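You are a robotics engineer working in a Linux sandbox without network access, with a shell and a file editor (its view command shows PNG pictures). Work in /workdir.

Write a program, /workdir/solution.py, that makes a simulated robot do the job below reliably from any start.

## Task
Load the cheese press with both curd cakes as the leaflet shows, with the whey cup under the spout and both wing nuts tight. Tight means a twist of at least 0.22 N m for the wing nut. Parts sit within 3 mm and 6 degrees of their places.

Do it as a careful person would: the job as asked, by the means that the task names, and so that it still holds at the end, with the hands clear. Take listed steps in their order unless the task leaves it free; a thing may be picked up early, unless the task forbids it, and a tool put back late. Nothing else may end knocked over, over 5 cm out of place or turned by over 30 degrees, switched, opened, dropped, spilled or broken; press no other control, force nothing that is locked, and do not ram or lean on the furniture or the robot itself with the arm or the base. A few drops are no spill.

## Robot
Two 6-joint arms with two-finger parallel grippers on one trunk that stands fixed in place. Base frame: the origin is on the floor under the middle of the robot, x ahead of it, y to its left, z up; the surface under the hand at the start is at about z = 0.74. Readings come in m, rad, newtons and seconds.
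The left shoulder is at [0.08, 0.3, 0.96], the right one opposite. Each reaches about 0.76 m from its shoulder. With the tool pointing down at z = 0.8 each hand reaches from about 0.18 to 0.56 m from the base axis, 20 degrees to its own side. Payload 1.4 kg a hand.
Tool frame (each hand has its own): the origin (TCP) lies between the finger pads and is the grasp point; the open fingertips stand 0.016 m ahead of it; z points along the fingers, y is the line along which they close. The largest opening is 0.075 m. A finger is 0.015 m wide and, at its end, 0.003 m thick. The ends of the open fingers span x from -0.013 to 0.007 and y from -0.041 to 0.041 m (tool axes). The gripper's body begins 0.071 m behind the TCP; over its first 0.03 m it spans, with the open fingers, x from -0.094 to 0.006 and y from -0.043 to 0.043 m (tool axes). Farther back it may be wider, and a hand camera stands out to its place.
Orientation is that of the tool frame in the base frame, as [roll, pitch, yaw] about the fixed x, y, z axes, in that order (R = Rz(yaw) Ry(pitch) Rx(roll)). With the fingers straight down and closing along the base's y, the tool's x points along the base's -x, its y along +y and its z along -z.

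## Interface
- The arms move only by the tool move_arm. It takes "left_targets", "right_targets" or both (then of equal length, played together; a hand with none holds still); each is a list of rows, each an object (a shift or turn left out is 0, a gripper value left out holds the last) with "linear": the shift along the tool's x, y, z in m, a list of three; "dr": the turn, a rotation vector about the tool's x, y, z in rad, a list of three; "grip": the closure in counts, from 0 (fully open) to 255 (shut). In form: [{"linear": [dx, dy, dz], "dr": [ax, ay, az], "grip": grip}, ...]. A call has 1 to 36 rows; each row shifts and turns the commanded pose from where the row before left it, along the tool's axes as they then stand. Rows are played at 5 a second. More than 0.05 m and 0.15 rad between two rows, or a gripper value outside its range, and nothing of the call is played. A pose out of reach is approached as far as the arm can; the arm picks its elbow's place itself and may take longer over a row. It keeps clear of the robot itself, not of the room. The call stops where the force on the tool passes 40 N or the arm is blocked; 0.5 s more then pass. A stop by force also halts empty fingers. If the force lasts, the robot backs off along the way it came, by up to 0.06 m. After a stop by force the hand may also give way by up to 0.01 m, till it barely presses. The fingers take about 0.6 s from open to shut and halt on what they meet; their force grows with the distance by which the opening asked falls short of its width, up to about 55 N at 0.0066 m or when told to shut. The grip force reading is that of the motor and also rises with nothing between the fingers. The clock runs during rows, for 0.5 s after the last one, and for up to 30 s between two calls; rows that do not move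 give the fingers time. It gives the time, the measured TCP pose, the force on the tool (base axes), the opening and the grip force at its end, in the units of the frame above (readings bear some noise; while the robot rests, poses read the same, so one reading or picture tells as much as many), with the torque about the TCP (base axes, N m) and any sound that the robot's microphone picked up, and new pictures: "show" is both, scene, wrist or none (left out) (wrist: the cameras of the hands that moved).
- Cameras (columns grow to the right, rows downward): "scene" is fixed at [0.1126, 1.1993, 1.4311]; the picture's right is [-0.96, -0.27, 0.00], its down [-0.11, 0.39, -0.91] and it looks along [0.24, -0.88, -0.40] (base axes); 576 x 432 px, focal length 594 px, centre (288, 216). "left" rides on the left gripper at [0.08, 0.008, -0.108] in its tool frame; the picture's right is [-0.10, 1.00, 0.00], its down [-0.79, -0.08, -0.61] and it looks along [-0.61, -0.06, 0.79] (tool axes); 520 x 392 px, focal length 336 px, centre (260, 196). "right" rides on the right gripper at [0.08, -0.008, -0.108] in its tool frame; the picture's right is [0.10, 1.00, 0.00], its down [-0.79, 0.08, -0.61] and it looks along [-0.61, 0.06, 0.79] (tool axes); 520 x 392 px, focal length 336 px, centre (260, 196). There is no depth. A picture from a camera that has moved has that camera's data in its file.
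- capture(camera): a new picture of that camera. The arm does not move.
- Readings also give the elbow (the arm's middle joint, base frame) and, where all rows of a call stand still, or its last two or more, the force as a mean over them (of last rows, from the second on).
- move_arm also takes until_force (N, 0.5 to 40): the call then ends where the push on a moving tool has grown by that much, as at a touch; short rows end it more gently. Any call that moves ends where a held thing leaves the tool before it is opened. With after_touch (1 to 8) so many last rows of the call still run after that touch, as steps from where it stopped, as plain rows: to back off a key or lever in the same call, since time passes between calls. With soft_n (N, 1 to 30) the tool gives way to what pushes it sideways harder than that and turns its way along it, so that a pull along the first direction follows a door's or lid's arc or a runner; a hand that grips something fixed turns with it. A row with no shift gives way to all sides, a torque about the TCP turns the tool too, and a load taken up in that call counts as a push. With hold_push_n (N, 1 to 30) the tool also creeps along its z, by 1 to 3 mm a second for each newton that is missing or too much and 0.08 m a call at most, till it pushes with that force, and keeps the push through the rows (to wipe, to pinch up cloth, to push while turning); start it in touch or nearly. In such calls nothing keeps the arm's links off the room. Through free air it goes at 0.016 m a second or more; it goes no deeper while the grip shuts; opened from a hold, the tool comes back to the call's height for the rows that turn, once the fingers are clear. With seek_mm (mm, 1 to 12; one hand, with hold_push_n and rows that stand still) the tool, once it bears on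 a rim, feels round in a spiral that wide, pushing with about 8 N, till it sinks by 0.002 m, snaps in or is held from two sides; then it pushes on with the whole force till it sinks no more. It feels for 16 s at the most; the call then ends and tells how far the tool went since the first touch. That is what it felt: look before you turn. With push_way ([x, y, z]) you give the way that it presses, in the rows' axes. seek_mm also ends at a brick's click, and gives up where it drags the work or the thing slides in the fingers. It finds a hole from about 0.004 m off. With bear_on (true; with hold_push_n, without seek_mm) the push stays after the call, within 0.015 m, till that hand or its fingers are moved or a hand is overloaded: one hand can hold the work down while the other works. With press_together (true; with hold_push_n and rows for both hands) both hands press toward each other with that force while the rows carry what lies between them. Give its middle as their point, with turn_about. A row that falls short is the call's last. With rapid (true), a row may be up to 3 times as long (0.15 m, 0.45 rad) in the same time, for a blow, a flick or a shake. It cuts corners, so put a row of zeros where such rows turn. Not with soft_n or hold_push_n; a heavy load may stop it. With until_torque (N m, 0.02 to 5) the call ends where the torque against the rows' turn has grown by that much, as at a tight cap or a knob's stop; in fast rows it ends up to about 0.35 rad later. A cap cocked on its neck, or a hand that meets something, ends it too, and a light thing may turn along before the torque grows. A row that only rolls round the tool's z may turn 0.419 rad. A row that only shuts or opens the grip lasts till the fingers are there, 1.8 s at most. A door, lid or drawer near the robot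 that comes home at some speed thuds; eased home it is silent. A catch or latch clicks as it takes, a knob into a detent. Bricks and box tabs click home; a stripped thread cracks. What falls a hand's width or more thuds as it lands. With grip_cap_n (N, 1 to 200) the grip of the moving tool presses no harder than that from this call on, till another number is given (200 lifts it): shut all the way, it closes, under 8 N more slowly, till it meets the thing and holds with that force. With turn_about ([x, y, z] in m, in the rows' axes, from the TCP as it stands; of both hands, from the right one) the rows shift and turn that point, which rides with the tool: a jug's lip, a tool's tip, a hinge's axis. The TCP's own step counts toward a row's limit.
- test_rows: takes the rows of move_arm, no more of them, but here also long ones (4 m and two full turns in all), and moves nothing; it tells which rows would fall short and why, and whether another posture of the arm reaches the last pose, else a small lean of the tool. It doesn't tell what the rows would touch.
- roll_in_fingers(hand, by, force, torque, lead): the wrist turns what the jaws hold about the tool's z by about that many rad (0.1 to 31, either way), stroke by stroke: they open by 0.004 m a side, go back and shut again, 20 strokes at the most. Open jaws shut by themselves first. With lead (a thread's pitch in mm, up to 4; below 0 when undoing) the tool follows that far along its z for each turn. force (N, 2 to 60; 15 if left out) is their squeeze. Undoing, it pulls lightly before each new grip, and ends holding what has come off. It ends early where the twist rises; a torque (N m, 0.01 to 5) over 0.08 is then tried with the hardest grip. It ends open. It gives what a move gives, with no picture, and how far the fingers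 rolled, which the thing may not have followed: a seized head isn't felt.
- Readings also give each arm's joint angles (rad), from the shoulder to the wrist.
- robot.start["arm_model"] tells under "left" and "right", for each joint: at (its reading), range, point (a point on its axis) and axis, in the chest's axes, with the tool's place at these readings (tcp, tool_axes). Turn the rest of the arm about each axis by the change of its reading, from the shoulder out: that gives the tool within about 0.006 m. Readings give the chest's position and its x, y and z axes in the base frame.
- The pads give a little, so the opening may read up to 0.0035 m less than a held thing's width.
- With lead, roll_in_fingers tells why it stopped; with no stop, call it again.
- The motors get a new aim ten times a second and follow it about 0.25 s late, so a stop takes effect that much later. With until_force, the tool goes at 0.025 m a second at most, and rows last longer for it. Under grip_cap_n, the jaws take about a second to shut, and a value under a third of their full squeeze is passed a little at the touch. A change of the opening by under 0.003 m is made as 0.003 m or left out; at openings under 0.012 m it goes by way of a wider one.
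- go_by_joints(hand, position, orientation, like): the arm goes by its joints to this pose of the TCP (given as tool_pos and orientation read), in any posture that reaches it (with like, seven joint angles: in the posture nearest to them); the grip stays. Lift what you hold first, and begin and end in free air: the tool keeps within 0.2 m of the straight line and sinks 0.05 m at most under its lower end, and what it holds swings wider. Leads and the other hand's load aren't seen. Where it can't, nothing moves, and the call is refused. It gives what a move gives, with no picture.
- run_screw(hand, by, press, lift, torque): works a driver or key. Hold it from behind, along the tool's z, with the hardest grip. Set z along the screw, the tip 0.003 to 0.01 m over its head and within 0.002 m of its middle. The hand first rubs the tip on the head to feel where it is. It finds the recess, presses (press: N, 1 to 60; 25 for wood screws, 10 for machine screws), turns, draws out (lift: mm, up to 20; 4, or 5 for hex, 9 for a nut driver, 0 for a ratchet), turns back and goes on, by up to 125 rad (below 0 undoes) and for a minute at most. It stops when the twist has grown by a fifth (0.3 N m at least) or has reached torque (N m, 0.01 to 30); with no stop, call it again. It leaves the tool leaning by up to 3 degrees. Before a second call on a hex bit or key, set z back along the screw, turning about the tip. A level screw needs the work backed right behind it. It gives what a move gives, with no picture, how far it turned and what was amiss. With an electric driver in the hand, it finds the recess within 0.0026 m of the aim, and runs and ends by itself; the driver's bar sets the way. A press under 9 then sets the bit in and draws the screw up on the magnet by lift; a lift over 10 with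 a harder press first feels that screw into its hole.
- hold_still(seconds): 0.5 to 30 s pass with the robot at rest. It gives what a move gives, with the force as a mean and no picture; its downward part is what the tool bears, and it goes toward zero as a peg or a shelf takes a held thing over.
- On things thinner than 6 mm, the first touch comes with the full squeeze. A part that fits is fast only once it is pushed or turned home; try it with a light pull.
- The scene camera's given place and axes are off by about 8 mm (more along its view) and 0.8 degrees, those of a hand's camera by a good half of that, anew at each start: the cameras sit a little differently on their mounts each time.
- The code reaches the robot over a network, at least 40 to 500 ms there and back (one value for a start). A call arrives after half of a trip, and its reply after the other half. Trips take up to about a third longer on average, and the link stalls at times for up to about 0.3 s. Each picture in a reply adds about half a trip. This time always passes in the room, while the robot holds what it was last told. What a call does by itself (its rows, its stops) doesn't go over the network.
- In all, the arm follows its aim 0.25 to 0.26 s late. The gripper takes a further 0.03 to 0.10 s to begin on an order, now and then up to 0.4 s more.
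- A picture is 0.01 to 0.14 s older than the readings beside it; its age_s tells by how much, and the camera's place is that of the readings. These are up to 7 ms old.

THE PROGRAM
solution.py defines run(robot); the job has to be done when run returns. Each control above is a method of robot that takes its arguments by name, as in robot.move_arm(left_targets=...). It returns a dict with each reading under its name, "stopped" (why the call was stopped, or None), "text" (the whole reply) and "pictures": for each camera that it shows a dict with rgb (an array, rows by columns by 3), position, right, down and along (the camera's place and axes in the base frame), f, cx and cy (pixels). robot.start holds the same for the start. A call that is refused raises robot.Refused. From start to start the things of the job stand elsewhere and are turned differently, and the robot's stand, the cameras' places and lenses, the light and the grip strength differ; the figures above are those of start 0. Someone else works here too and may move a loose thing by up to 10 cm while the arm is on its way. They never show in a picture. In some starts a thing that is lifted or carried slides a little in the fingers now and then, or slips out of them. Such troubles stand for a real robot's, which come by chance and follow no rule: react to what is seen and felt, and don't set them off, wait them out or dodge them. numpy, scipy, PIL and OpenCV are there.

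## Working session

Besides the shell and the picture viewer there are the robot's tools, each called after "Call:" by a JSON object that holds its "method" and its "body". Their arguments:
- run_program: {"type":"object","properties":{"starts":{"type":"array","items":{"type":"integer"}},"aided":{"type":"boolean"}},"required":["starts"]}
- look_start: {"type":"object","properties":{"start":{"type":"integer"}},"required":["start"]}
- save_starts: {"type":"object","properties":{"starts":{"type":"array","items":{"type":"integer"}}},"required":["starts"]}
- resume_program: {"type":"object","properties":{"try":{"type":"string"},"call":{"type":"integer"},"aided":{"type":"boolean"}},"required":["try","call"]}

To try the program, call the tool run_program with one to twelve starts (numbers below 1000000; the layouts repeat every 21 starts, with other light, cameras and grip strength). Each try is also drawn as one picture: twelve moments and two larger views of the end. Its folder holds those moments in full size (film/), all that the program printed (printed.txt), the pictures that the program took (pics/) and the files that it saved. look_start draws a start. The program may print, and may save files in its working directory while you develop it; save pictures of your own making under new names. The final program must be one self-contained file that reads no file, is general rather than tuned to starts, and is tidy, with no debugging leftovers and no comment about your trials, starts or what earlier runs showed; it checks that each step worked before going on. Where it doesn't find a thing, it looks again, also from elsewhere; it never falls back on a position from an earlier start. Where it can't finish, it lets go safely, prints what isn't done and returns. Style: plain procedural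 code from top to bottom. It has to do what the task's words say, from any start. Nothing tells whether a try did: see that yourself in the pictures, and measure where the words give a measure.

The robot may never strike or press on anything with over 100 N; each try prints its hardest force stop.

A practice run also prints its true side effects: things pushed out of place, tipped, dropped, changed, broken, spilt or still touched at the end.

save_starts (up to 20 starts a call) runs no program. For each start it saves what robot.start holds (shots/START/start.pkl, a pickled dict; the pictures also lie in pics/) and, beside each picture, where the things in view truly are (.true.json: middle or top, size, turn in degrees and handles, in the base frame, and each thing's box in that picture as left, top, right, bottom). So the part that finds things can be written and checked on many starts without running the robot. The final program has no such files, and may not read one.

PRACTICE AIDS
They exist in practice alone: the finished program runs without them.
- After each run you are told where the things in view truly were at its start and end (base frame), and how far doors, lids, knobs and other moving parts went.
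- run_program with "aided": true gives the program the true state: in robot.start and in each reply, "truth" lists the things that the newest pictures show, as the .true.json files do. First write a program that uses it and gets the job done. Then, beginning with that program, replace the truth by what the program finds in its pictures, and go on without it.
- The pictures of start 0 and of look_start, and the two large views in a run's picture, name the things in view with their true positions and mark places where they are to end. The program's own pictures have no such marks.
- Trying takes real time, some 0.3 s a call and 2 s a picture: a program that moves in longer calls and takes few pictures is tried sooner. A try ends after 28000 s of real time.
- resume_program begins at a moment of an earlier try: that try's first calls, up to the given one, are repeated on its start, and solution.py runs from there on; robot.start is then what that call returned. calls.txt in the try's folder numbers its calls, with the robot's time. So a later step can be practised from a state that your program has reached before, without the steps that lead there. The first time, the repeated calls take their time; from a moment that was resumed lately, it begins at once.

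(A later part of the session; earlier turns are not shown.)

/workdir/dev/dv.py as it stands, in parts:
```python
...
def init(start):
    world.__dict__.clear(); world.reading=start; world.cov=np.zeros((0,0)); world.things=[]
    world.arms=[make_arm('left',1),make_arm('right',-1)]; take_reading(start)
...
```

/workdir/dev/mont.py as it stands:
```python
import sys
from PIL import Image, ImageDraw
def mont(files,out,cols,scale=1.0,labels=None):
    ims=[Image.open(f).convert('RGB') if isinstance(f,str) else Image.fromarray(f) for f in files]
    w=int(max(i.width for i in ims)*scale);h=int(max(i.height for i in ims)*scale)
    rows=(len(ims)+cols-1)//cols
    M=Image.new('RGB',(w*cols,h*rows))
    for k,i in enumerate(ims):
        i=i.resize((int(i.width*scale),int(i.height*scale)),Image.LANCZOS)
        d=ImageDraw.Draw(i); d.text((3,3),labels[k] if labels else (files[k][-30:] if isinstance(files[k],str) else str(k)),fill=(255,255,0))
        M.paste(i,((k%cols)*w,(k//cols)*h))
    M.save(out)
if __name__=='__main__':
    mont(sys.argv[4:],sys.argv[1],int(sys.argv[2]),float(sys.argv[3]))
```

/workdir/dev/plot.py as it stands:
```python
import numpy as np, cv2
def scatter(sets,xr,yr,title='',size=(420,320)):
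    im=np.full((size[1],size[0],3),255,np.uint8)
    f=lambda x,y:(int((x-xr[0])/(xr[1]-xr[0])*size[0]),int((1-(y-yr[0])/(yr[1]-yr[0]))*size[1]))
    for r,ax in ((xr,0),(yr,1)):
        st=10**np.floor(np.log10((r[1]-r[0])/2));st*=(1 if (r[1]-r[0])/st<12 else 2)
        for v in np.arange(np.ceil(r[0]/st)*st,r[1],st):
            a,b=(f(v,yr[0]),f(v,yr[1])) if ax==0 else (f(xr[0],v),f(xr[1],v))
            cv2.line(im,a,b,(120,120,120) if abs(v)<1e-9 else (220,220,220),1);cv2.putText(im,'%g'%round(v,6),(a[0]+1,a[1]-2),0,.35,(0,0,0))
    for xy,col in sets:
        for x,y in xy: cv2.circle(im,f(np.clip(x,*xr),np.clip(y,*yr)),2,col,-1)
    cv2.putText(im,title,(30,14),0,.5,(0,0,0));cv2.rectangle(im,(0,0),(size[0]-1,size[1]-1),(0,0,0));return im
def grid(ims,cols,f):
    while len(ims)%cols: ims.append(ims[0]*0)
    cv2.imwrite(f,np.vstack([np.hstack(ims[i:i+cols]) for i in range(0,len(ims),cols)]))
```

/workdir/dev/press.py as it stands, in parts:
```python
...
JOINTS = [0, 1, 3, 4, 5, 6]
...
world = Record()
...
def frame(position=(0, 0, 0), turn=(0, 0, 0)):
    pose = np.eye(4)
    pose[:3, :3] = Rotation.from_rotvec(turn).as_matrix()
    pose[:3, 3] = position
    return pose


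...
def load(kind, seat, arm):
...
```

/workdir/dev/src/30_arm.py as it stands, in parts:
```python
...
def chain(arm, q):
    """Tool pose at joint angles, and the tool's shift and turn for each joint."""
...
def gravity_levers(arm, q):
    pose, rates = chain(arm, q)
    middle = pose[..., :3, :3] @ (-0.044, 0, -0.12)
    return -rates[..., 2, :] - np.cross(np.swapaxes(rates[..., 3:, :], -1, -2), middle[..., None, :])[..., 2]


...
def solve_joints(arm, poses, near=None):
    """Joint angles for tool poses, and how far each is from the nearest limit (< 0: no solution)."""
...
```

Call:
{"method": "run_program", "body": {"starts": [0,1], "aided": true}}

```text
start 0: the program crashed; ended at 116 s after 51 calls; force stops 0; side effects: none; picture: runs/011_start0/film.png
truly, at the start (base frame, m): whey pan middle [0.579, 0.25, 0.749], turned -70.0 degrees; cheese mould middle [0.331, 0.287, 0.775], turned -122.0 degrees; curd cake middle [0.337, -0.179, 0.774], turned -101.0 degrees; wooden follower middle [0.45, -0.178, 0.767], turned -63.0 degrees; cheese mould middle [0.442, 0.234, 0.775], turned -88.0 degrees; curd cake middle [0.321, -0.262, 0.774], turned -101.0 degrees; wooden follower middle [0.504, -0.297, 0.767], turned -80.0 degrees; pressure bar middle [0.576, -0.388, 0.748], turned -9.0 degrees; whey cup middle [0.605, 0.403, 0.762], turned -64.0 degrees; wing nut middle [0.477, -0.482, 0.751], turned -127.0 degrees; wing nut middle [0.386, -0.352, 0.751], turned -98.0 degrees; curd board middle [0.329, -0.22, 0.746], turned -101.0 degrees
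truly, at the end (base frame, m): whey pan middle [0.579, 0.25, 0.749], turned -70.0 degrees; cheese mould middle [0.331, 0.287, 0.775], turned -122.0 degrees; curd cake middle [0.337, -0.179, 0.774], turned -101.0 degrees; wooden follower middle [0.45, -0.178, 0.767], turned -63.0 degrees; cheese mould middle [0.442, 0.234, 0.775], turned -88.0 degrees; curd cake middle [0.321, -0.262, 0.774], turned -101.0 degrees; wooden follower middle [0.504, -0.297, 0.767], turned -80.0 degrees; pressure bar middle [0.576, -0.388, 0.748], turned -9.0 degrees; whey cup middle [0.605, 0.403, 0.762], turned -64.0 degrees; wing nut middle [0.477, -0.482, 0.751], turned -127.0 degrees; wing nut middle [0.386, -0.352, 0.751], turned -98.0 degrees; curd board middle [0.329, -0.22, 0.746], turned -101.0 degrees; press leaflet middle [0.818, 0.058, 0.873], turned -90.0 degrees
[46 t=81 w=89] CHECKPOINT found
[46 t=81 w=89] press est [507.7  -4.  844. ] yaw -0.3 tilt 0.0
[46 t=81 w=89] board est [ 328.4 -223.1  746. ] yaw 78.8 tilt 0.0 | true [ 329. -220.  746.] yaw -101.0 tilt 0
[46 t=81 w=89] cake est [ 319.8 -264.   774.5] yaw 0.0 tilt 0.0 | true [ 321. -262.  774.] yaw -101.0 tilt 0
[46 t=81 w=89] cake est [ 336.5 -183.   774.5] yaw -0.0 tilt 0.0 | true [ 337. -179.  774.] yaw -101.0 tilt 0
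[46 t=81 w=89] mould est [332.6 285.2 775. ] yaw -0.1 tilt 0.0 | true [331. 287. 775.] yaw -122.0 tilt 0
[46 t=81 w=89] mould est [443.8 231.4 775. ] yaw 0.0 tilt 0.0 | true [442. 234. 775.] yaw -88.0 tilt 0
[46 t=81 w=89] follower est [ 449.8 -182.2  767. ] yaw 0.0 tilt 0.0 | true [ 450. -178.  767.] yaw -63.0 tilt 0
[46 t=81 w=89] follower est [ 503.1 -301.9  767. ] yaw 0.0 tilt 0.0 | true [ 504. -297.  767.] yaw -80.0 tilt 0
[46 t=81 w=89] bar est [ 574.3 -394.   748. ] yaw -9.2 tilt 0.0 | true [ 576. -388.  748.] yaw -9.0 tilt 0
[46 t=81 w=89] pan est [579.3 246.  749. ] yaw 19.8 tilt 0.0 | true [579. 250. 749.] yaw -70.0 tilt 0
[46 t=81 w=89] cup est [609.6 400.6 762. ] yaw 0.1 tilt 0.0 | true [605. 403. 762.] yaw -64.0 tilt 0
[46 t=81 w=89] nut est [ 384.  -356.2  751. ] yaw 81.7 tilt 0.0 | true [ 386. -352.  751.] yaw -98.0 tilt 0
[46 t=81 w=89] nut est [ 474.1 -487.7  751. ] yaw 54.6 tilt 0.0 | true [ 477. -482.  751.] yaw -127.0 tilt 0
[47 t=109 w=106]  grip (0.0688,) -> 0.0691 0.0
[49 t=113 w=109]  look l pan0.78 cup0.94
[51 t=116 w=112]  look l pan0.79 cup0.00
Traceback (most recent call last):
  File "solution.py", line 10, in run
    done(load('cup',seat_in(press,(CUP_X,0,.0085),.006,-.004,.0006),L),'cup')
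         ~~~~^^^^^^^^^^^^^^^^^^^^^^^^^^^^^^^^^^^^^^^^^^^^^^^^^^^^^^^^^
  File "/workdir/dev/press.py", line 1196, in load
    take(thing, plan)
    ~~~~^^^^^^^^^^^^^
  File "/workdir/dev/press.py", line 1122, in take
    sight(arm, thing)
    ~~~~~^^^^^^^^^^^^
  File "/workdir/dev/press.py", line 1103, in sight
    raise Trouble(f'the {thing.kind} is not where it was')
press.Trouble: the cup is not where it was

start 1: the program crashed; ended at 209 s after 89 calls; force stops 0; side effects: press tray is still touched; picture: runs/011_start1/film.png
truly, at the start (base frame, m): whey pan middle [0.627, 0.311, 0.749], turned -119.0 degrees; cheese mould middle [0.36, 0.304, 0.775], turned -90.0 degrees; curd cake middle [0.361, -0.185, 0.774], turned -66.0 degrees; wooden follower middle [0.617, -0.219, 0.767], turned -102.0 degrees; cheese mould middle [0.464, 0.199, 0.775], turned -83.0 degrees; curd cake middle [0.395, -0.262, 0.774], turned -66.0 degrees; wooden follower middle [0.529, -0.211, 0.767], turned -83.0 degrees; pressure bar middle [0.546, -0.385, 0.748], turned 10.0 degrees; whey cup middle [0.457, 0.439, 0.762], turned -113.0 degrees; wing nut middle [0.314, -0.457, 0.751], turned -97.0 degrees; wing nut middle [0.489, -0.465, 0.751], turned -101.0 degrees; curd board middle [0.378, -0.224, 0.746], turned -66.0 degrees
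truly, at the end (base frame, m): whey pan middle [0.616, 0.31, 0.753], turned -119.0 degrees; cheese mould middle [0.36, 0.304, 0.775], turned -90.0 degrees; curd cake middle [0.361, -0.185, 0.774], turned -66.0 degrees; wooden follower middle [0.617, -0.219, 0.767], turned -102.0 degrees; cheese mould middle [0.464, 0.199, 0.775], turned -83.0 degrees; curd cake middle [0.395, -0.262, 0.774], turned -66.0 degrees; wooden follower middle [0.529, -0.211, 0.767], turned -83.0 degrees; pressure bar middle [0.546, -0.385, 0.748], turned 10.0 degrees; whey cup middle [0.449, -0.001, 0.772], turned -82.0 degrees; wing nut middle [0.314, -0.457, 0.751], turned -97.0 degrees; wing nut middle [0.489, -0.465, 0.751], turned -101.0 degrees; curd board middle [0.378, -0.224, 0.746], turned -66.0 degrees
ilt 2.1 | true [439.  -1. 783.] yaw -85.0 tilt 1
[63 t=157 w=142]  settle False 0 calls [-8.8 -0.5  4.3] [  7.  35. -34.]
[67 t=166 w=150]  settle False 4 calls [0.9 0.5 1.5] [-3. -6. 24.]
[68 t=166 w=151]  look l pre0.63 fol0.78 cup0.56 cup est [441.   -2.4 779.7] yaw 31.1 tilt 0.3 | true [448.   0. 780.] yaw -81.0 tilt 0
[68 t=166 w=151]  settle True 0 calls [0.6 0.6 0.6] [-2. -5. 22.]
[72 t=175 w=159]  settle True 4 calls [0.2 0.2 0.4] [-2. -2. 17.]
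[73 t=175 w=160]  look l pre0.61 fol0.73 cup0.58 cup est [440.7  -2.8 779.5] yaw 30.7 tilt 0.2 | true [448.   0. 780.] yaw -82.0 tilt 0
[73 t=175 w=160]  settle True 0 calls [0.2 0.2 0.5] [-2. -3. 14.]
[75 t=179 w=164]  look l pre0.58 fol0.85 cup0.57 cup est [442.2  -3.3 771.9] yaw 29.8 tilt 0.2 | true [449.  -1. 772.] yaw -82.0 tilt 0
[76 t=182 w=166]  grip (0.058800000000000005,) -> 0.0593 0.0
[78 t=185 w=169]  LOOSEN follower
[78 t=185 w=169]  LOOSEN follower
[78 t=185 w=169]  look l pre0.66 fol0.82 fol1.00 pan0.55 cup0.71
[78 t=185 w=169] DONE cup est [442.2  -3.6 771. ] yaw 29.6 tilt 0.6 | true [449.  -1. 772.] yaw -82.0 tilt 0
[78 t=185 w=169] CHECKPOINT cup
[79 t=188 w=171]  grip (0.0426,) -> 0.0429 0.1
[81 t=193 w=175]  LOOSEN pan
[81 t=193 w=175]  look l pre0.89 mou0.88 pan0.70
[83 t=197 w=178]  look l pre0.83 pan0.68
[85 t=201 w=181]  LOOSEN pan
[85 t=201 w=181]  look l pre0.84 pan0.73
[86 t=204 w=183]  settle True 1 calls [0.1 0.1 0.3] [-1. -6.  1.]
[87 t=206 w=184]  grip (0, 200) -> 0.0236 54.7
[89 t=208 w=188]  look l pre0.00 pan0.76 pan est [605.9 308.8 754.5] yaw -29.2 tilt 2.3 | true [616. 310. 753.] yaw -119.0 tilt 3
Traceback (most recent call last):
  File "solution.py", line 11, in run
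    pan=done(load('pan',seat_in(press,(0,0,BED),.008,-.004,.0007),L),'pan')
             ~~~~^^^^^^^^^^^^^^^^^^^^^^^^^^^^^^^^^^^^^^^^^^^^^^^^^^^
  File "/workdir/dev/press.py", line 1197, in load
    put(thing, plan, seat)
    ~~~^^^^^^^^^^^^^^^^^^^
  File "/workdir/dev/press.py", line 1163, in put
    travel(arm, shifted(at(seat.mouth), 0.015 * UP) @ inv(thing.pose))
    ~~~~~~^^^^^^^^^^^^^^^^^^^^^^^^^^^^^^^^^^^^^^^^^^^^^^^^^^^^^^^^^^^^
  File "/workdir/dev/press.py", line 934, in travel
    raise Trouble(f'the {arm.name} arm finds no clear way')
press.Trouble: the left arm finds no clear way
```

```bash
cd /workdir; sed -n '14,60p' runs/011_start1/printed.txt | cut -c1-200; ls runs/011_start1/ov; python3 dev/mont.py dev/m.png 3 0.6 runs/011_start0/ov/*.jpg $(ls runs/011_start1/ov/*.jpg | sed -n '3p;4p;7p;9p;10p;12p;13p')
```

```text
[46 t=95 w=95] nut est [ 300.9 -459.6  751. ] yaw -83.3 tilt 0.0 | true [ 314. -457.  751.] yaw -97.0 tilt 0
[47 t=122 w=112]  grip (0.0688,) -> 0.0692 0.1
[49 t=125 w=115]  look l pre0.91 mou0.90 mou0.99 pan0.91 cup0.88
[51 t=129 w=118]  LOOSEN cup
[51 t=129 w=118]  look l pre0.79 mou0.90 pan0.86 cup0.71
[53 t=133 w=121]  look l pre0.81 mou0.97 pan0.89 cup0.58
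[58 t=144 w=127]  settle True 5 calls [ 0.3 -0.1 -0.1] [-1. -7. -1.]
[59 t=146 w=129]  grip (0, 12) -> 0.0483 14.7
[61 t=149 w=133]  LOOSEN cup
[61 t=149 w=133]  look l pre0.84 mou0.96 cup0.68 cup est [446.4 436.1 782.9] yaw -0.5 tilt 1.0 | true [453. 437. 781.] yaw -113.0 tilt 1
[63 t=157 w=142]  look l pre0.65 fol0.74 fol0.94 cup0.57 cup est [432.4  -3.6 783.4] yaw 27.9 tilt 2.1 | true [439.  -1. 783.] yaw -85.0 tilt 1
[63 t=157 w=142]  settle False 0 calls [-8.8 -0.5  4.3] [  7.  35. -34.]
[67 t=166 w=150]  settle False 4 calls [0.9 0.5 1.5] [-3. -6. 24.]
[68 t=166 w=151]  look l pre0.63 fol0.78 cup0.56 cup est [441.   -2.4 779.7] yaw 31.1 tilt 0.3 | true [448.   0. 780.] yaw -81.0 tilt 0
[68 t=166 w=151]  settle True 0 calls [0.6 0.6 0.6] [-2. -5. 22.]
[72 t=175 w=159]  settle True 4 calls [0.2 0.2 0.4] [-2. -2. 17.]
[73 t=175 w=160]  look l pre0.61 fol0.73 cup0.58 cup est [440.7  -2.8 779.5] yaw 30.7 tilt 0.2 | true [448.   0. 780.] yaw -82.0 tilt 0
[73 t=175 w=160]  settle True 0 calls [0.2 0.2 0.5] [-2. -3. 14.]
[75 t=179 w=164]  look l pre0.58 fol0.85 cup0.57 cup est [442.2  -3.3 771.9] yaw 29.8 tilt 0.2 | true [449.  -1. 772.] yaw -82.0 tilt 0
[76 t=182 w=166]  grip (0.058800000000000005,) -> 0.0593 0.0
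[78 t=185 w=169]  LOOSEN follower
[78 t=185 w=169]  LOOSEN follower
[78 t=185 w=169]  look l pre0.66 fol0.82 fol1.00 pan0.55 cup0.71
[78 t=185 w=169] DONE cup est [442.2  -3.6 771. ] yaw 29.6 tilt 0.6 | true [449.  -1. 772.] yaw -82.0 tilt 0
[78 t=185 w=169] CHECKPOINT cup
[79 t=188 w=171]  grip (0.0426,) -> 0.0429 0.1
[81 t=193 w=175]  LOOSEN pan
[81 t=193 w=175]  look l pre0.89 mou0.88 pan0.70
[83 t=197 w=178]  look l pre0.83 pan0.68
[85 t=201 w=181]  LOOSEN pan
[85 t=201 w=181]  look l pre0.84 pan0.73
[86 t=204 w=183]  settle True 1 calls [0.1 0.1 0.3] [-1. -6.  1.]
[87 t=206 w=184]  grip (0, 200) -> 0.0236 54.7
[89 t=208 w=188]  look l pre0.00 pan0.76 pan est [605.9 308.8 754.5] yaw -29.2 tilt 2.3 | true [616. 310. 753.] yaw -119.0 tilt 3
Traceback (most recent call last):
  File "solution.py", line 11, in run
    pan=done(load('pan',seat_in(press,(0,0,BED),.008,-.004,.0007),L),'pan')
             ~~~~^^^^^^^^^^^^^^^^^^^^^^^^^^^^^^^^^^^^^^^^^^^^^^^^^^^
  File "/workdir/dev/press.py", line 1197, in load
    put(thing, plan, seat)
    ~~~^^^^^^^^^^^^^^^^^^^
  File "/workdir/dev/press.py", line 1163, in put
    travel(arm, shifted(at(seat.mouth), 0.015 * UP) @ inv(thing.pose))
0049_l.jpg
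0051_l.jpg
0053_l.jpg
0061_l.jpg
0063_l.jpg
0068_l.jpg
0073_l.jpg
0075_l.jpg
0078_l.jpg
0081_l.jpg
0083_l.jpg
0085_l.jpg
0089_l.jpg
```

View /workdir/dev/m.png

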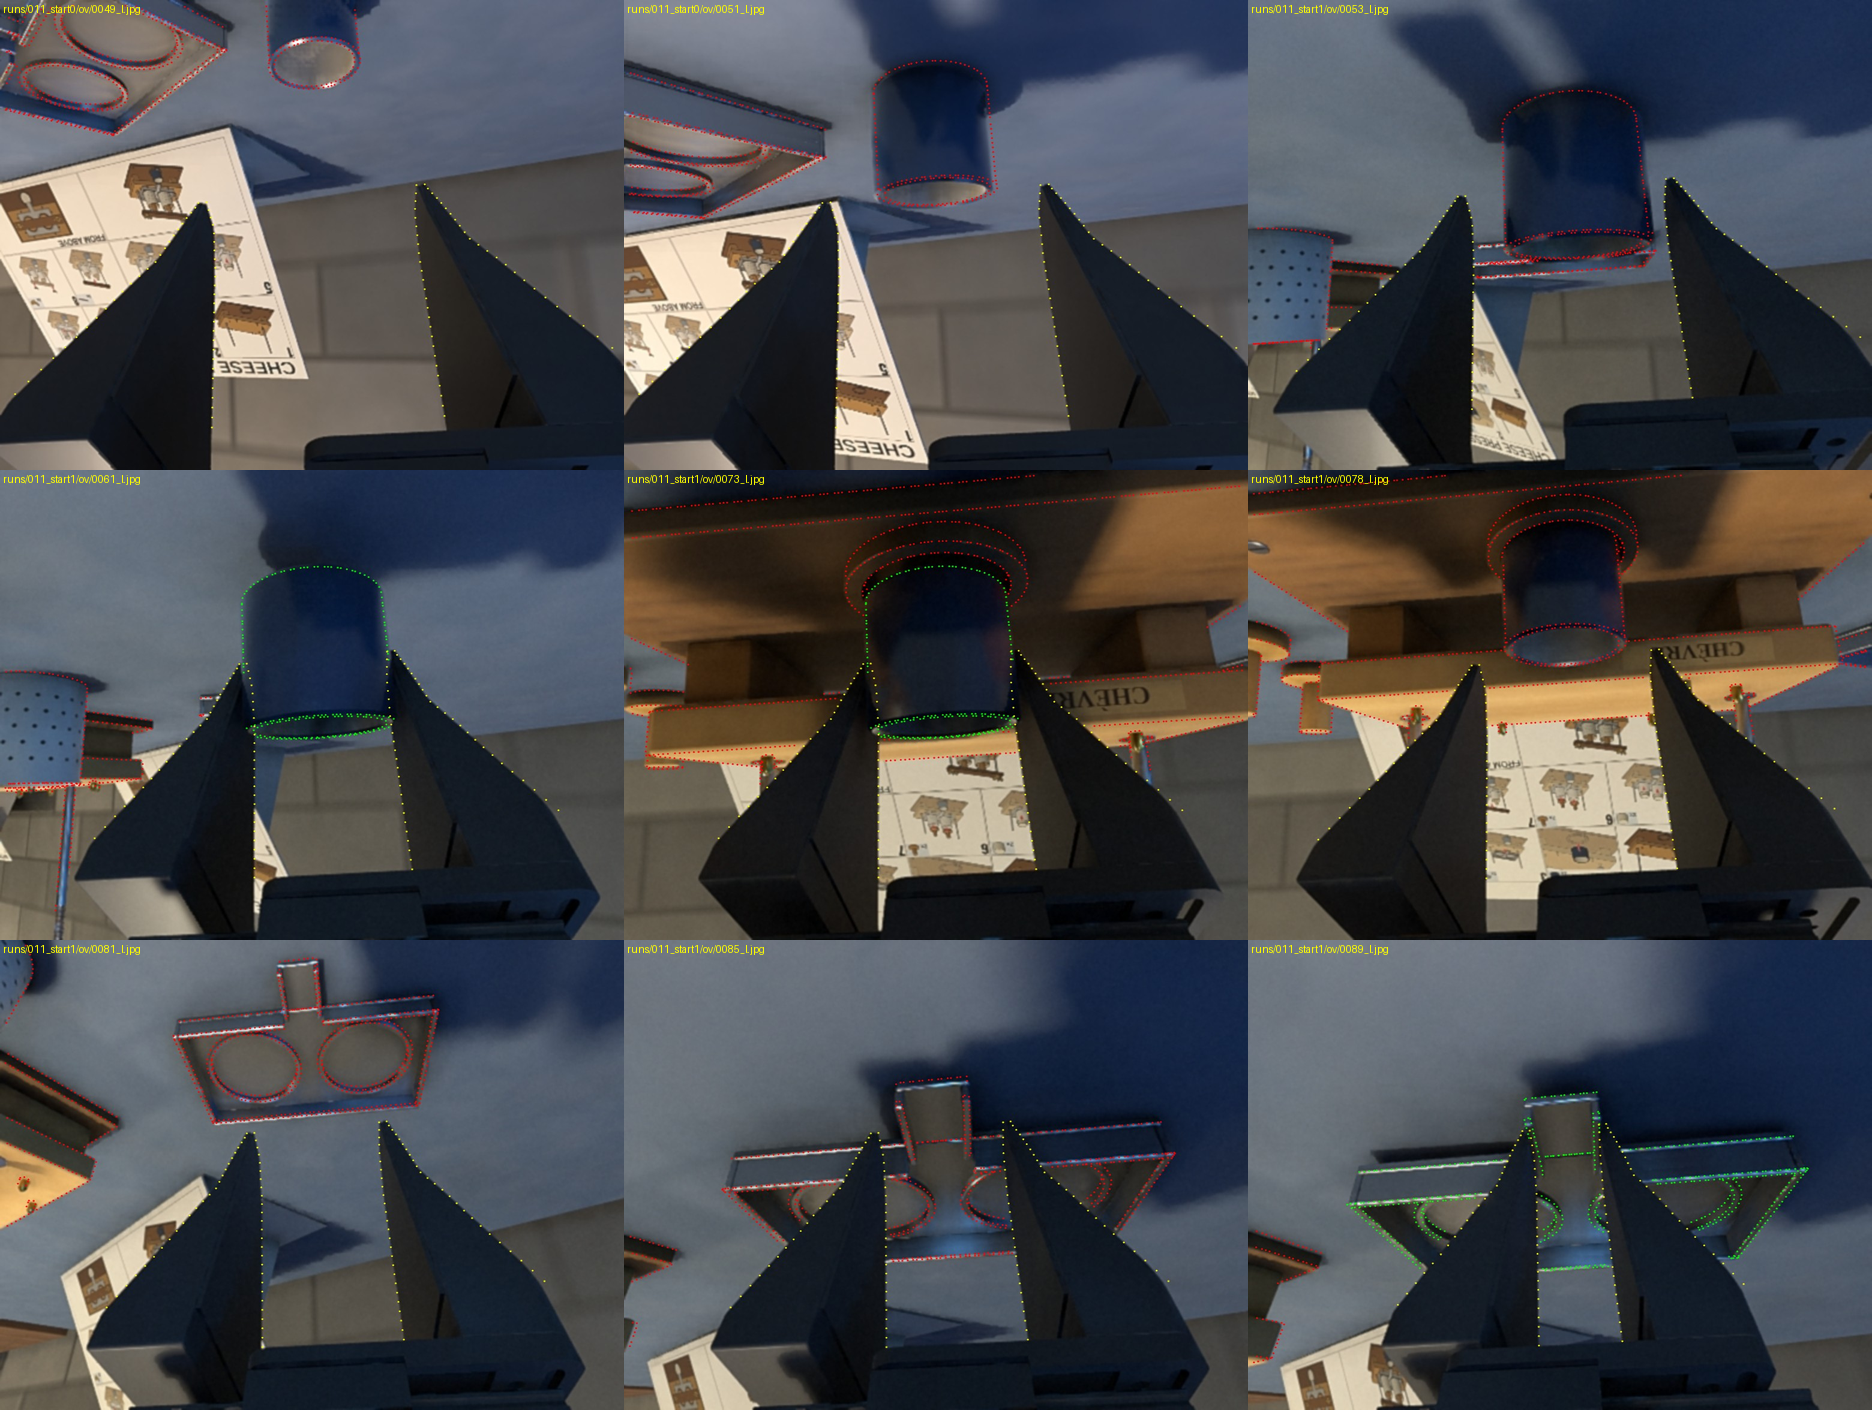

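```bash
cd /workdir; cat >> dev/dv.py <<'E'
def aims_of(log,name):
    """commanded joints after each call, by integrating the rows from the start pose"""
    init(log[0][2]);arm=world.arms[name=='right'];arm.stand=np.eye(4);pose=chain(arm,arm.q)[0];q=arm.q;out=[q]
    for m,kw,r in log[1:]:
        for row in kw.get(name+'_targets',[]):
            pose=pose@frame(row.get('linear',(0,0,0)),row.get('dr',(0,0,0)));q=solve_joints(arm,pose,q)[0][0]
        if r.get('stopped'): q=np.array(r[name+'_joint angles'])[JOINTS];pose=chain(arm,q)[0]
        out.append(q)
    return arm,out
E
cat > dev/t_lag.py <<'E'
import sys,pickle; sys.path.insert(0,'/workdir/dev')
from dv import *
log=pickle.load(open(f'/workdir/runs/{sys.argv[1]}/log.pkl','rb'));name=sys.argv[2]
arm,aims=aims_of(log,name);last=None
for n in range(int(sys.argv[3]),min(len(log),int(sys.argv[4]))):
    m,kw,r=log[n]
    if m=='capture': continue
    q=np.array(r[name+'_joint angles'])[JOINTS];J=chain(arm,q)[1];w=np.r_[r[name+'_contact_force'],r[name+'_wrist_torque']]
    print(n,len(kw.get(name+'_targets',[])),'dq',None if last is None else ((q-last)*1e3).round().astype(int),'aim-q',((aims[n]-q)*1e3).round().astype(int),'F',w[:3],'tau',(J.T@w).round(2),r['stopped'] or '');last=q
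print(log[-2][2]['text'])
E
python3 dev/t_lag.py 011_start1 left 47 90
```

```text
47 3 dq None aim-q [-4  0 -1 -6 -3 -4] F [ 1.2 -0.4  0.5] tau [ 0.17 -0.11 -0.42 -0.29 -0.09 -0.01] 
48 12 dq [ -625   252   133  -388  -632 -1100] aim-q [ 3 -1  3 -3 -5 -6] F [-0.6  0.4  0.1] tau [-0.28  0.    0.06  0.07  0.14  0.03] 
50 8 dq [ 100  199  110 -373   28  102] aim-q [ 1 -1 -2 -3 -2 -1] F [ 0.1 -0.5  0.3] tau [ 0.19 -0.1  -0.02  0.01 -0.09  0.02] 
52 10 dq [  80  116  -23 -140   28   87] aim-q [ -1   4 -10   4  -6  -9] F [-1.2 -0.5  0.7] tau [-0.02 -0.04  0.35  0.24 -0.    0.06] 
54 5 dq [  2   9   0 -26   2   2] aim-q [-3  2 -3  4 -3 -2] F [-0.6 -0.2  0.1] tau [ 0.01  0.08  0.23  0.13 -0.02  0.01] 
55 5 dq [ 0 -2  0  0  0  0] aim-q [-1  3 -3  6  2  0] F [-0.7 -0.3 -0.1] tau [ 0.01  0.11  0.26  0.11  0.02 -0.01] 
56 5 dq [0 6 0 9 7 3] aim-q [-1 -2 -3 -2 -3 -1] F [ 0.3 -0.5  0. ] tau [ 0.23 -0.03 -0.03 -0.03 -0.09  0.01] 
57 5 dq [ 2  0  0 -7  0  2] aim-q [-3 -4 -3  3 -2  1] F [-0.3 -0.2  1.1] tau [ 0.03 -0.33 -0.09  0.04 -0.06  0.04] 
58 5 dq [ -6   0  -1   0 -13  -5] aim-q [-3 -2 -2  2 -6 -3] F [0.3 0.3 0.6] tau [-0.1  -0.31 -0.31 -0.13  0.    0.01] 
59 3 dq [0 0 0 0 0 0] aim-q [-3 -2 -2  2 -6 -3] F [-0.9  0.2  1.3] tau [-0.21 -0.44 -0.1   0.   -0.02 -0.01] 
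60 8 dq [  2 -54 -16  87   0   0] aim-q [ -3 -14  -8   2  -3  -1] F [ 0.4  0.3 -1.9] tau [-0.05  0.69  0.32  0.05  0.11 -0.01] 
62 29 dq [1281  136 -246  -25 1014 1542] aim-q [ -2 -16  -8  -6  27  17] F [ 0.2 -0.4 -1.3] tau [ 0.15  0.55  0.25  0.05 -0.14 -0.02] 
64 6 dq [  2  19   0 -33  35  30] aim-q [-3 -9 -7 -4 15  6] F [-0.7  0.8 -0.6] tau [-0.06  0.5   0.62  0.34 -0.04 -0.06] 
65 5 dq [-2  0 -2  0 16 18] aim-q [ 1 -9 -5 -2  9  8] F [-0.2  1.1 -0.8] tau [-0.37  0.49  0.55  0.25  0.12 -0.04] 
66 5 dq [0 0 0 0 0 0] aim-q [-1 -7 -7 -2  2  2] F [-1.3  1.2 -0.5] tau [-0.06  0.49  0.77  0.41  0.04 -0.06] 
67 5 dq [ 0  0  0  0 -3 -4] aim-q [-1 -6 -7 -2  2  5] F [ 0.4  0.3 -1.1] tau [-0.23  0.53  0.33  0.12  0.02 -0.03] 
69 5 dq [ 0  0  0  0 -2 -2] aim-q [-1 -7 -7 -2  1  2] F [ 0.1 -0.5 -0.9] tau [ 0.14  0.39  0.15  0.03 -0.06  0.  ] 
70 5 dq [ 0  0  0  0  0 -1] aim-q [-1 -7 -7 -2  0  2] F [ 0.9 -1.1 -0.8] tau [ 0.1   0.17 -0.25 -0.2  -0.07  0.07] 
71 5 dq [0 0 0 0 0 0] aim-q [-1 -7 -7 -2 -1  3] F [ 0.2  0.1 -0.3] tau [-0.11  0.16  0.09  0.04  0.01 -0.  ] 
72 5 dq [ 0  0  0  0 -2  0] aim-q [-1 -7 -7 -2  0  3] F [-0.1  0.1 -0.4] tau [-0.04  0.21  0.17  0.07  0.    0.02] 
74 9 dq [ -2  19   7 -33  -9 -18] aim-q [  0  -1   3 -14   2   7] F [-2.8  0.   3.1] tau [ 0.87 -1.05 -0.12  0.18 -0.14 -0.04] 
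76 3 dq [0 0 0 0 0 0] aim-q [  0  -1   3 -14   2   7] F [0.2 0.6 0.2] tau [-0.31  0.    0.09  0.09  0.12 -0.04] 
77 10 dq [  46 -134   61   86   26   47] aim-q [  2 -10   2   2  -1   4] F [ 0.9 -1.  -0.2] tau [ 0.08 -0.05 -0.37 -0.23 -0.06  0.03] 
79 3 dq [ 0  0  2 -2  0  0] aim-q [  2 -10   0   4  -1   4] F [ 0.4 -0.5 -0.5] tau [ 0.06  0.13 -0.09 -0.1  -0.02  0.01] 
80 22 dq [ -955   228  -810   832  -699 -1312] aim-q [  7 -10  21 -17  -2   2] F [1.4 1.  0.6] tau [-0.45 -0.33 -0.5  -0.34  0.17 -0.04] 
82 9 dq [  38  143  124 -277    8   35] aim-q [ 1 -3  6  0 -2 -2] F [-1.3  0.   0.5] tau [-0.06 -0.06  0.25  0.28  0.    0.04] 
84 10 dq [ 14 114 -59 -49   6  10] aim-q [ 2 -1  2 -4 -3  3] F [-4.3  0.1  0.8] tau [-0.2   0.37  1.12  0.96  0.02  0.1 ] 
86 5 dq [  0   2  22 -28  -4   0] aim-q [ 2 -6 10 -8 -2  2] F [-0.8 -0.2 -0.3] tau [ 0.1   0.33  0.37  0.23 -0.02  0.01] 
87 3 dq [0 0 0 0 0 0] aim-q [ 2 -6 10 -8 -2  2] F [ 1.9  1.2 -0.3] tau [-0.56 -0.12 -0.45 -0.34  0.14 -0.06] 
88 8 dq [ -1 -14  -7  65   0   0] aim-q [  3 -29 -14  -3  -2   2] F [ 1.  -0.1 -1.5] tau [ 0.1   0.63  0.16 -0.12  0.04 -0.04] 
time: 208.2
left_tool_pos: [0.577, 0.3316, 0.7698]
left_orientation: [-3.127, 0.345, 2.66]
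left_contact_force: [1.0, -0.1, -1.5]
left_wrist_torque: [0.05, 0.08, -0.02]
left_grip_width: 0.0236
left_grasp_force: 54.9
left_joint angles: [-0.08, 1.037, 0.0, 1.108, 0.709, 1.377, -0.536]
left_elbow: [0.3059, 0.3199, 1.0948]
right_tool_pos: [0.3724, -0.3137, 0.9837]
right_orientation: [3.138, 0.344, 3.042]
right_contact_force: [-0.9, -0.4, 0.2]
right_wrist_torque: [0.04, -0.01, 0.0]
right_grip_width: 0.0749
right_grasp_force: 0.1
right_joint angles: [-0.044, 0.003, 0.0, 1.803, 0.993, 1.587, 0.054]
right_elbow: [0.081, -0.3009, 1.2239]
left joints allow a turn about the tool's z of: [1.396, -2.618]
chest position: [0.0, 0.0, 0.96]
chest axes: [[1.0, 0.0, 0.0], [0.0, 1.0, 0.0], [0.0, 0.0, 1.0]]
```

```bash
cd /workdir; cat > dev/t_thr.py <<'E'
import sys,pickle; sys.path.insert(0,'/workdir/dev')
from dv import *
from PIL import Image
import plot
def collect(run,name):
    log=pickle.load(open(f'/workdir/runs/{run}/log.pkl','rb'));init(log[0][2]);arm=world.arms[name=='right'];arm.stand=np.eye(4)
    pose=chain(arm,arm.q)[0];a=arm.q;last=arm.q;out=[]
    for n,(m,kw,r) in enumerate(log[1:],1):
        rows=kw.get(name+'_targets',[])
        if not rows: continue
        aims=[]
        for row in rows:
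            pose=pose@frame(row.get('linear',(0,0,0)),row.get('dr',(0,0,0)));a=solve_joints(arm,pose,a)[0][0];aims.append(a)
        q=np.array(r[name+'_joint angles'])[JOINTS]
        if len(aims)>=4 and norm(aims[-2]-aims[-3])<1e-4 and 'grip' not in rows[0]:
            out.append(dict(n=n,q=q,dq=q-last,thr=aims[-2]-q,way=np.sign(np.round(aims[-2]-aims[-1],3)),lev=gravity_levers(arm,q),w=r[name+'_grip_width'],f=r[name+'_grasp_force']))
        last=q
    return out
if __name__=='__main__':
  for run in sys.argv[1:]:
    for name in('left','right'):
        D=[d for d in collect(run,name) if d['f']<1];print(run,name,len(D))
        for j in range(6):
            E=[d for d in D if d['way'][j]!=0 and d['dq'][j]!=0]
            y=np.array([d['thr'][j] for d in E])*1e3
            F=np.array([[1,d['way'][j],d['lev'][j]*10,d['way'][j]*abs(d['lev'][j])*10,d['way'][j]*(abs(d['dq'][j])<.015),d['q'][j]-(0,.4,1.5,.6,1.57,0)[j]] for d in E])
            res=[]
            for cols in([0,1],[0,1,2],[0,1,2,3],[0,1,2,3,4,5]):
                x=np.linalg.solve(F[:,cols].T@F[:,cols]+.01*np.eye(len(cols)),F[:,cols].T@y);res.append(np.sqrt(((F[:,cols]@x-y)**2).sum()/(len(y)-len(cols))))
            st=[(round(d['thr'][j]*1e3)) for d in D if d['way'][j]!=0 and d['dq'][j]==0]
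            print('  j',j+1,len(E),np.round(res,1),x.round(1),'stuck',st[:12])
E
python3 dev/t_thr.py 010_start1 010_start2 010_start14
```

```text
010_start1 left 35
  j 1 19 [3.2 3.3 3.4 3.6] [ 1.   8.3  0.   0.   0.3 -1.1] stuck [-11]
  j 2 24 [6.2 6.2 4.4 4.6] [-0.6  3.7 -2.   6.7 -0.2 -6.2] stuck [-28, 22, 25, 29]
  j 3 19 [6.5 6.7 6.9 7.4] [-5.9 28.9  2.4 -5.  -0.8  1. ] stuck []
  j 4 24 [6.9 6.4 6.4 6.4] [-4.9 20.4  5.2  3.6  1.4  8.5] stuck [18, 21]
  j 5 25 [3.4 2.7 2.8 2.7] [-0.  18.   2.6 -1.5 -1.9 11.6] stuck [-20]
  j 6 25 [4.3 4.4 4.6 3.8] [ 0.2 15.1  0.1  0.3 -2.8  6.1] stuck [-11]
010_start1 right 52
  j 1 22 [4.  4.1 4.2 4.5] [-1.4  6.4  0.   0.   1.9  0.6] stuck []
  j 2 34 [6.6 6.3 5.2 4.4] [-53.    9.7  12.8   4.6   1.7 -33.1] stuck [-27]
  j 3 25 [5.4 5.3 5.4 4.8] [-1.9 17.7 -1.7 -1.3  8.4  5.9] stuck []
  j 4 34 [6.7 6.7 6.8 7. ] [ 0.4 23.7  6.2 -0.2  0.4  4.8] stuck [-28, -16, -19, -17]
  j 5 34 [2.7 2.4 2.5 2.5] [ 0.9 18.5 -3.7 -0.2 -0.3  4.8] stuck []
  j 6 42 [4.1 4.1 4.2 3.6] [-0.2 15.7 -0.1  0.1 -2.2  5.5] stuck [17]
010_start2 left 29
  j 1 17 [2.3 2.4 2.5 2.7] [-0.1  8.5  0.   0.  -1.   0. ] stuck []
  j 2 23 [3.9 3.9 2.9 2.8] [-5.8  8.8  0.3  4.4  1.8 -8.1] stuck [27, 29, -31, -35, 19]
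  j 3 19 [4.5 4.7 4.8 4.8] [ 5.1  7.9 -3.4  3.2 -1.2  3.6] stuck []
  j 4 21 [4.9 4.2 4.2 4.2] [ 0.7 19.3  2.4  5.  -3.5  4.9] stuck []
  j 5 18 [2.8 2.7 2.8 2.9] [ 0.5 17.3 -2.   4.4 -2.1  0.3] stuck []
  j 6 21 [3.8 3.9 4.  2.8] [-0.5 21.4 -0.1  0.1 -4.9  1.8] stuck []
010_start2 right 58
  j 1 25 [3.2 3.3 3.4 3.4] [0.  7.1 0.  0.  1.7 2.6] stuck []
  j 2 39 [6.6 6.6 4.  4.1] [-11.7   5.7   2.2   5.7  -0.9  -3.7] stuck [-28, -32, 22]
  j 3 25 [5.2 5.3 5.1 5.1] [13.5 -1.4 -5.8  8.2 -1.8 -3.2] stuck []
  j 4 44 [3.9 3.8 3.8 3.8] [ 3.2 21.6 -3.3  4.9 -1.8  0.4] stuck [-25, 27, 25, -25, -27]
  j 5 31 [2.9 2.9 2.9 3. ] [-0.9 21.6  2.9  2.1  0.3  4.3] stuck []
  j 6 41 [2.8 2.8 2.9 2.2] [-0.2 14.7 -0.   0.1 -2.3  3.5] stuck []
010_start14 left 43
  j 1 16 [2.4 2.5 2.6 2.5] [-1.3  8.2  0.   0.   2.2 -2.1] stuck [5]
  j 2 24 [4.4 4.5 2.8 2.6] [20.5 -2.9 -6.9  7.5  2.5  7.2] stuck [-27, -28, -30, -32, -34, -35, -36, 25, 26, 29, 15]
  j 3 18 [4.8 4.9 5.  4.4] [ -2.   13.9   0.    2.7 -11.5   0.3] stuck [27]
  j 4 24 [4.7 4.1 4.1 4.3] [ 3.9 20.2 -8.7  3.5  1.4  0.6] stuck [-25, -27]
  j 5 23 [2.8 2.7 2.7 2.8] [ 0.3 23.9  1.8  0.3 -1.6  3.7] stuck [-25]
  j 6 30 [3.5 3.6 3.7 2.1] [-0.8 16.2 -0.1  0.1 -3.3  6. ] stuck [-15]
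010_start14 right 58
  j 1 24 [1.9 2.  2.  2.1] [-0.4  9.   0.   0.  -2.3  0.3] stuck []
  j 2 33 [4.8 4.9 3.2 3.3] [ 2.7 -1.7 -2.1  7.3  1.1 -2.8] stuck [-27, -31, -34]
  j 3 25 [4.4 4.1 4.1 4.3] [-12.5   4.1   3.    6.   -0.7  -0.8] stuck []
  j 4 34 [6.1 5.9 5.7 5.2] [ 17.1  14.1 -33.8  12.7   0.2 -11.8] stuck [25, -22, -18, -20]
  j 5 38 [3.9 3.6 3.7 3.4] [ 0.4 20.9  3.5  9.4 -3.8  0.5] stuck [-19]
  j 6 44 [4.4 4.4 4.5 3.8] [-1.5 15.9  0.   0.  -1.8  6.8] stuck [-8, -10, -12, -18]
```

```bash
cd /workdir; ls; ls dev dev/src; wc -l dev/src/*.py; cat solution.py; cat dev/build.sh
```

```text
dev
pics
runs
shots
solution.py
start0
dev:
__pycache__
ba0.py
ba1.py
ba2.py
build.sh
d1.pkl
d2.pkl
dv.py
edge.py
fing.py
gz.py
kin1.py
lib0.py
lib1.py
m.png
mont.py
plot.py
pp.py
press.py
rep_010_start1.pkl
rep_010_start14.pkl
rep_010_start2.pkl
shapes.py
src
src_v1
t_cal.py
t_err.py
t_feas.py
t_fing.py
t_lag.py
t_plan.py
t_rep.py
t_rep2.py
t_shape.py
t_shape2.py
t_shape3.py
t_thr.py
t_views.py
t_z.py
z.png
z2.png
zoom.py

dev/src:
10_head.py
20_shapes.py
25_parts.py
30_arm.py
40_vision.py
45_search.py
50_motion.py
60_look.py
70_plan.py
80_handle.py
90_job.py
   85 dev/src/10_head.py
  114 dev/src/20_shapes.py
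   64 dev/src/25_parts.py
  185 dev/src/30_arm.py
  197 dev/src/40_vision.py
  125 dev/src/45_search.py
  166 dev/src/50_motion.py
   70 dev/src/60_look.py
   78 dev/src/70_plan.py
   97 dev/src/80_handle.py
   20 dev/src/90_job.py
 1201 total
import sys; sys.path.insert(0,'/workdir/dev')
from dv import *
def run(robot):
    try:
        begin(Logged(robot));trace()
        find_parts(survey());checkpoint('found')
        for t in world.things: say(tell(t))
        press=world.things[0];L,R=world.arms
        def done(t,name): say('DONE',tell(t));checkpoint(name);return t
        done(load('cup',seat_in(press,(CUP_X,0,.0085),.006,-.004,.0006),L),'cup')
        pan=done(load('pan',seat_in(press,(0,0,BED),.008,-.004,.0007),L),'pan')
        ms=[done(load('mould',seat_in(pan,(0,s*MOULD_Y,.004),.004,-.004,.0006),L),f'mould{s}') for s in(-1,1)]
        travel(L,around_shoulder(L,*REST))
        for m,s in zip(ms[::-1],(1,-1)): done(load('cake',seat_in(m,(0,0,.002),.068,.042,.001),R),f'cake{s}')
        for m,s in zip(ms[::-1],(1,-1)): done(load('follower',seat_in(m,(0,0,.047),.023,.003,.0008),R),f'follower{s}')
        travel(R,around_shoulder(R,*REST))
        checkpoint('stack')
    finally:
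        world.robot.save()
#!/bin/sh
cat /workdir/dev/src/*.py > /workdir/dev/press.py
```

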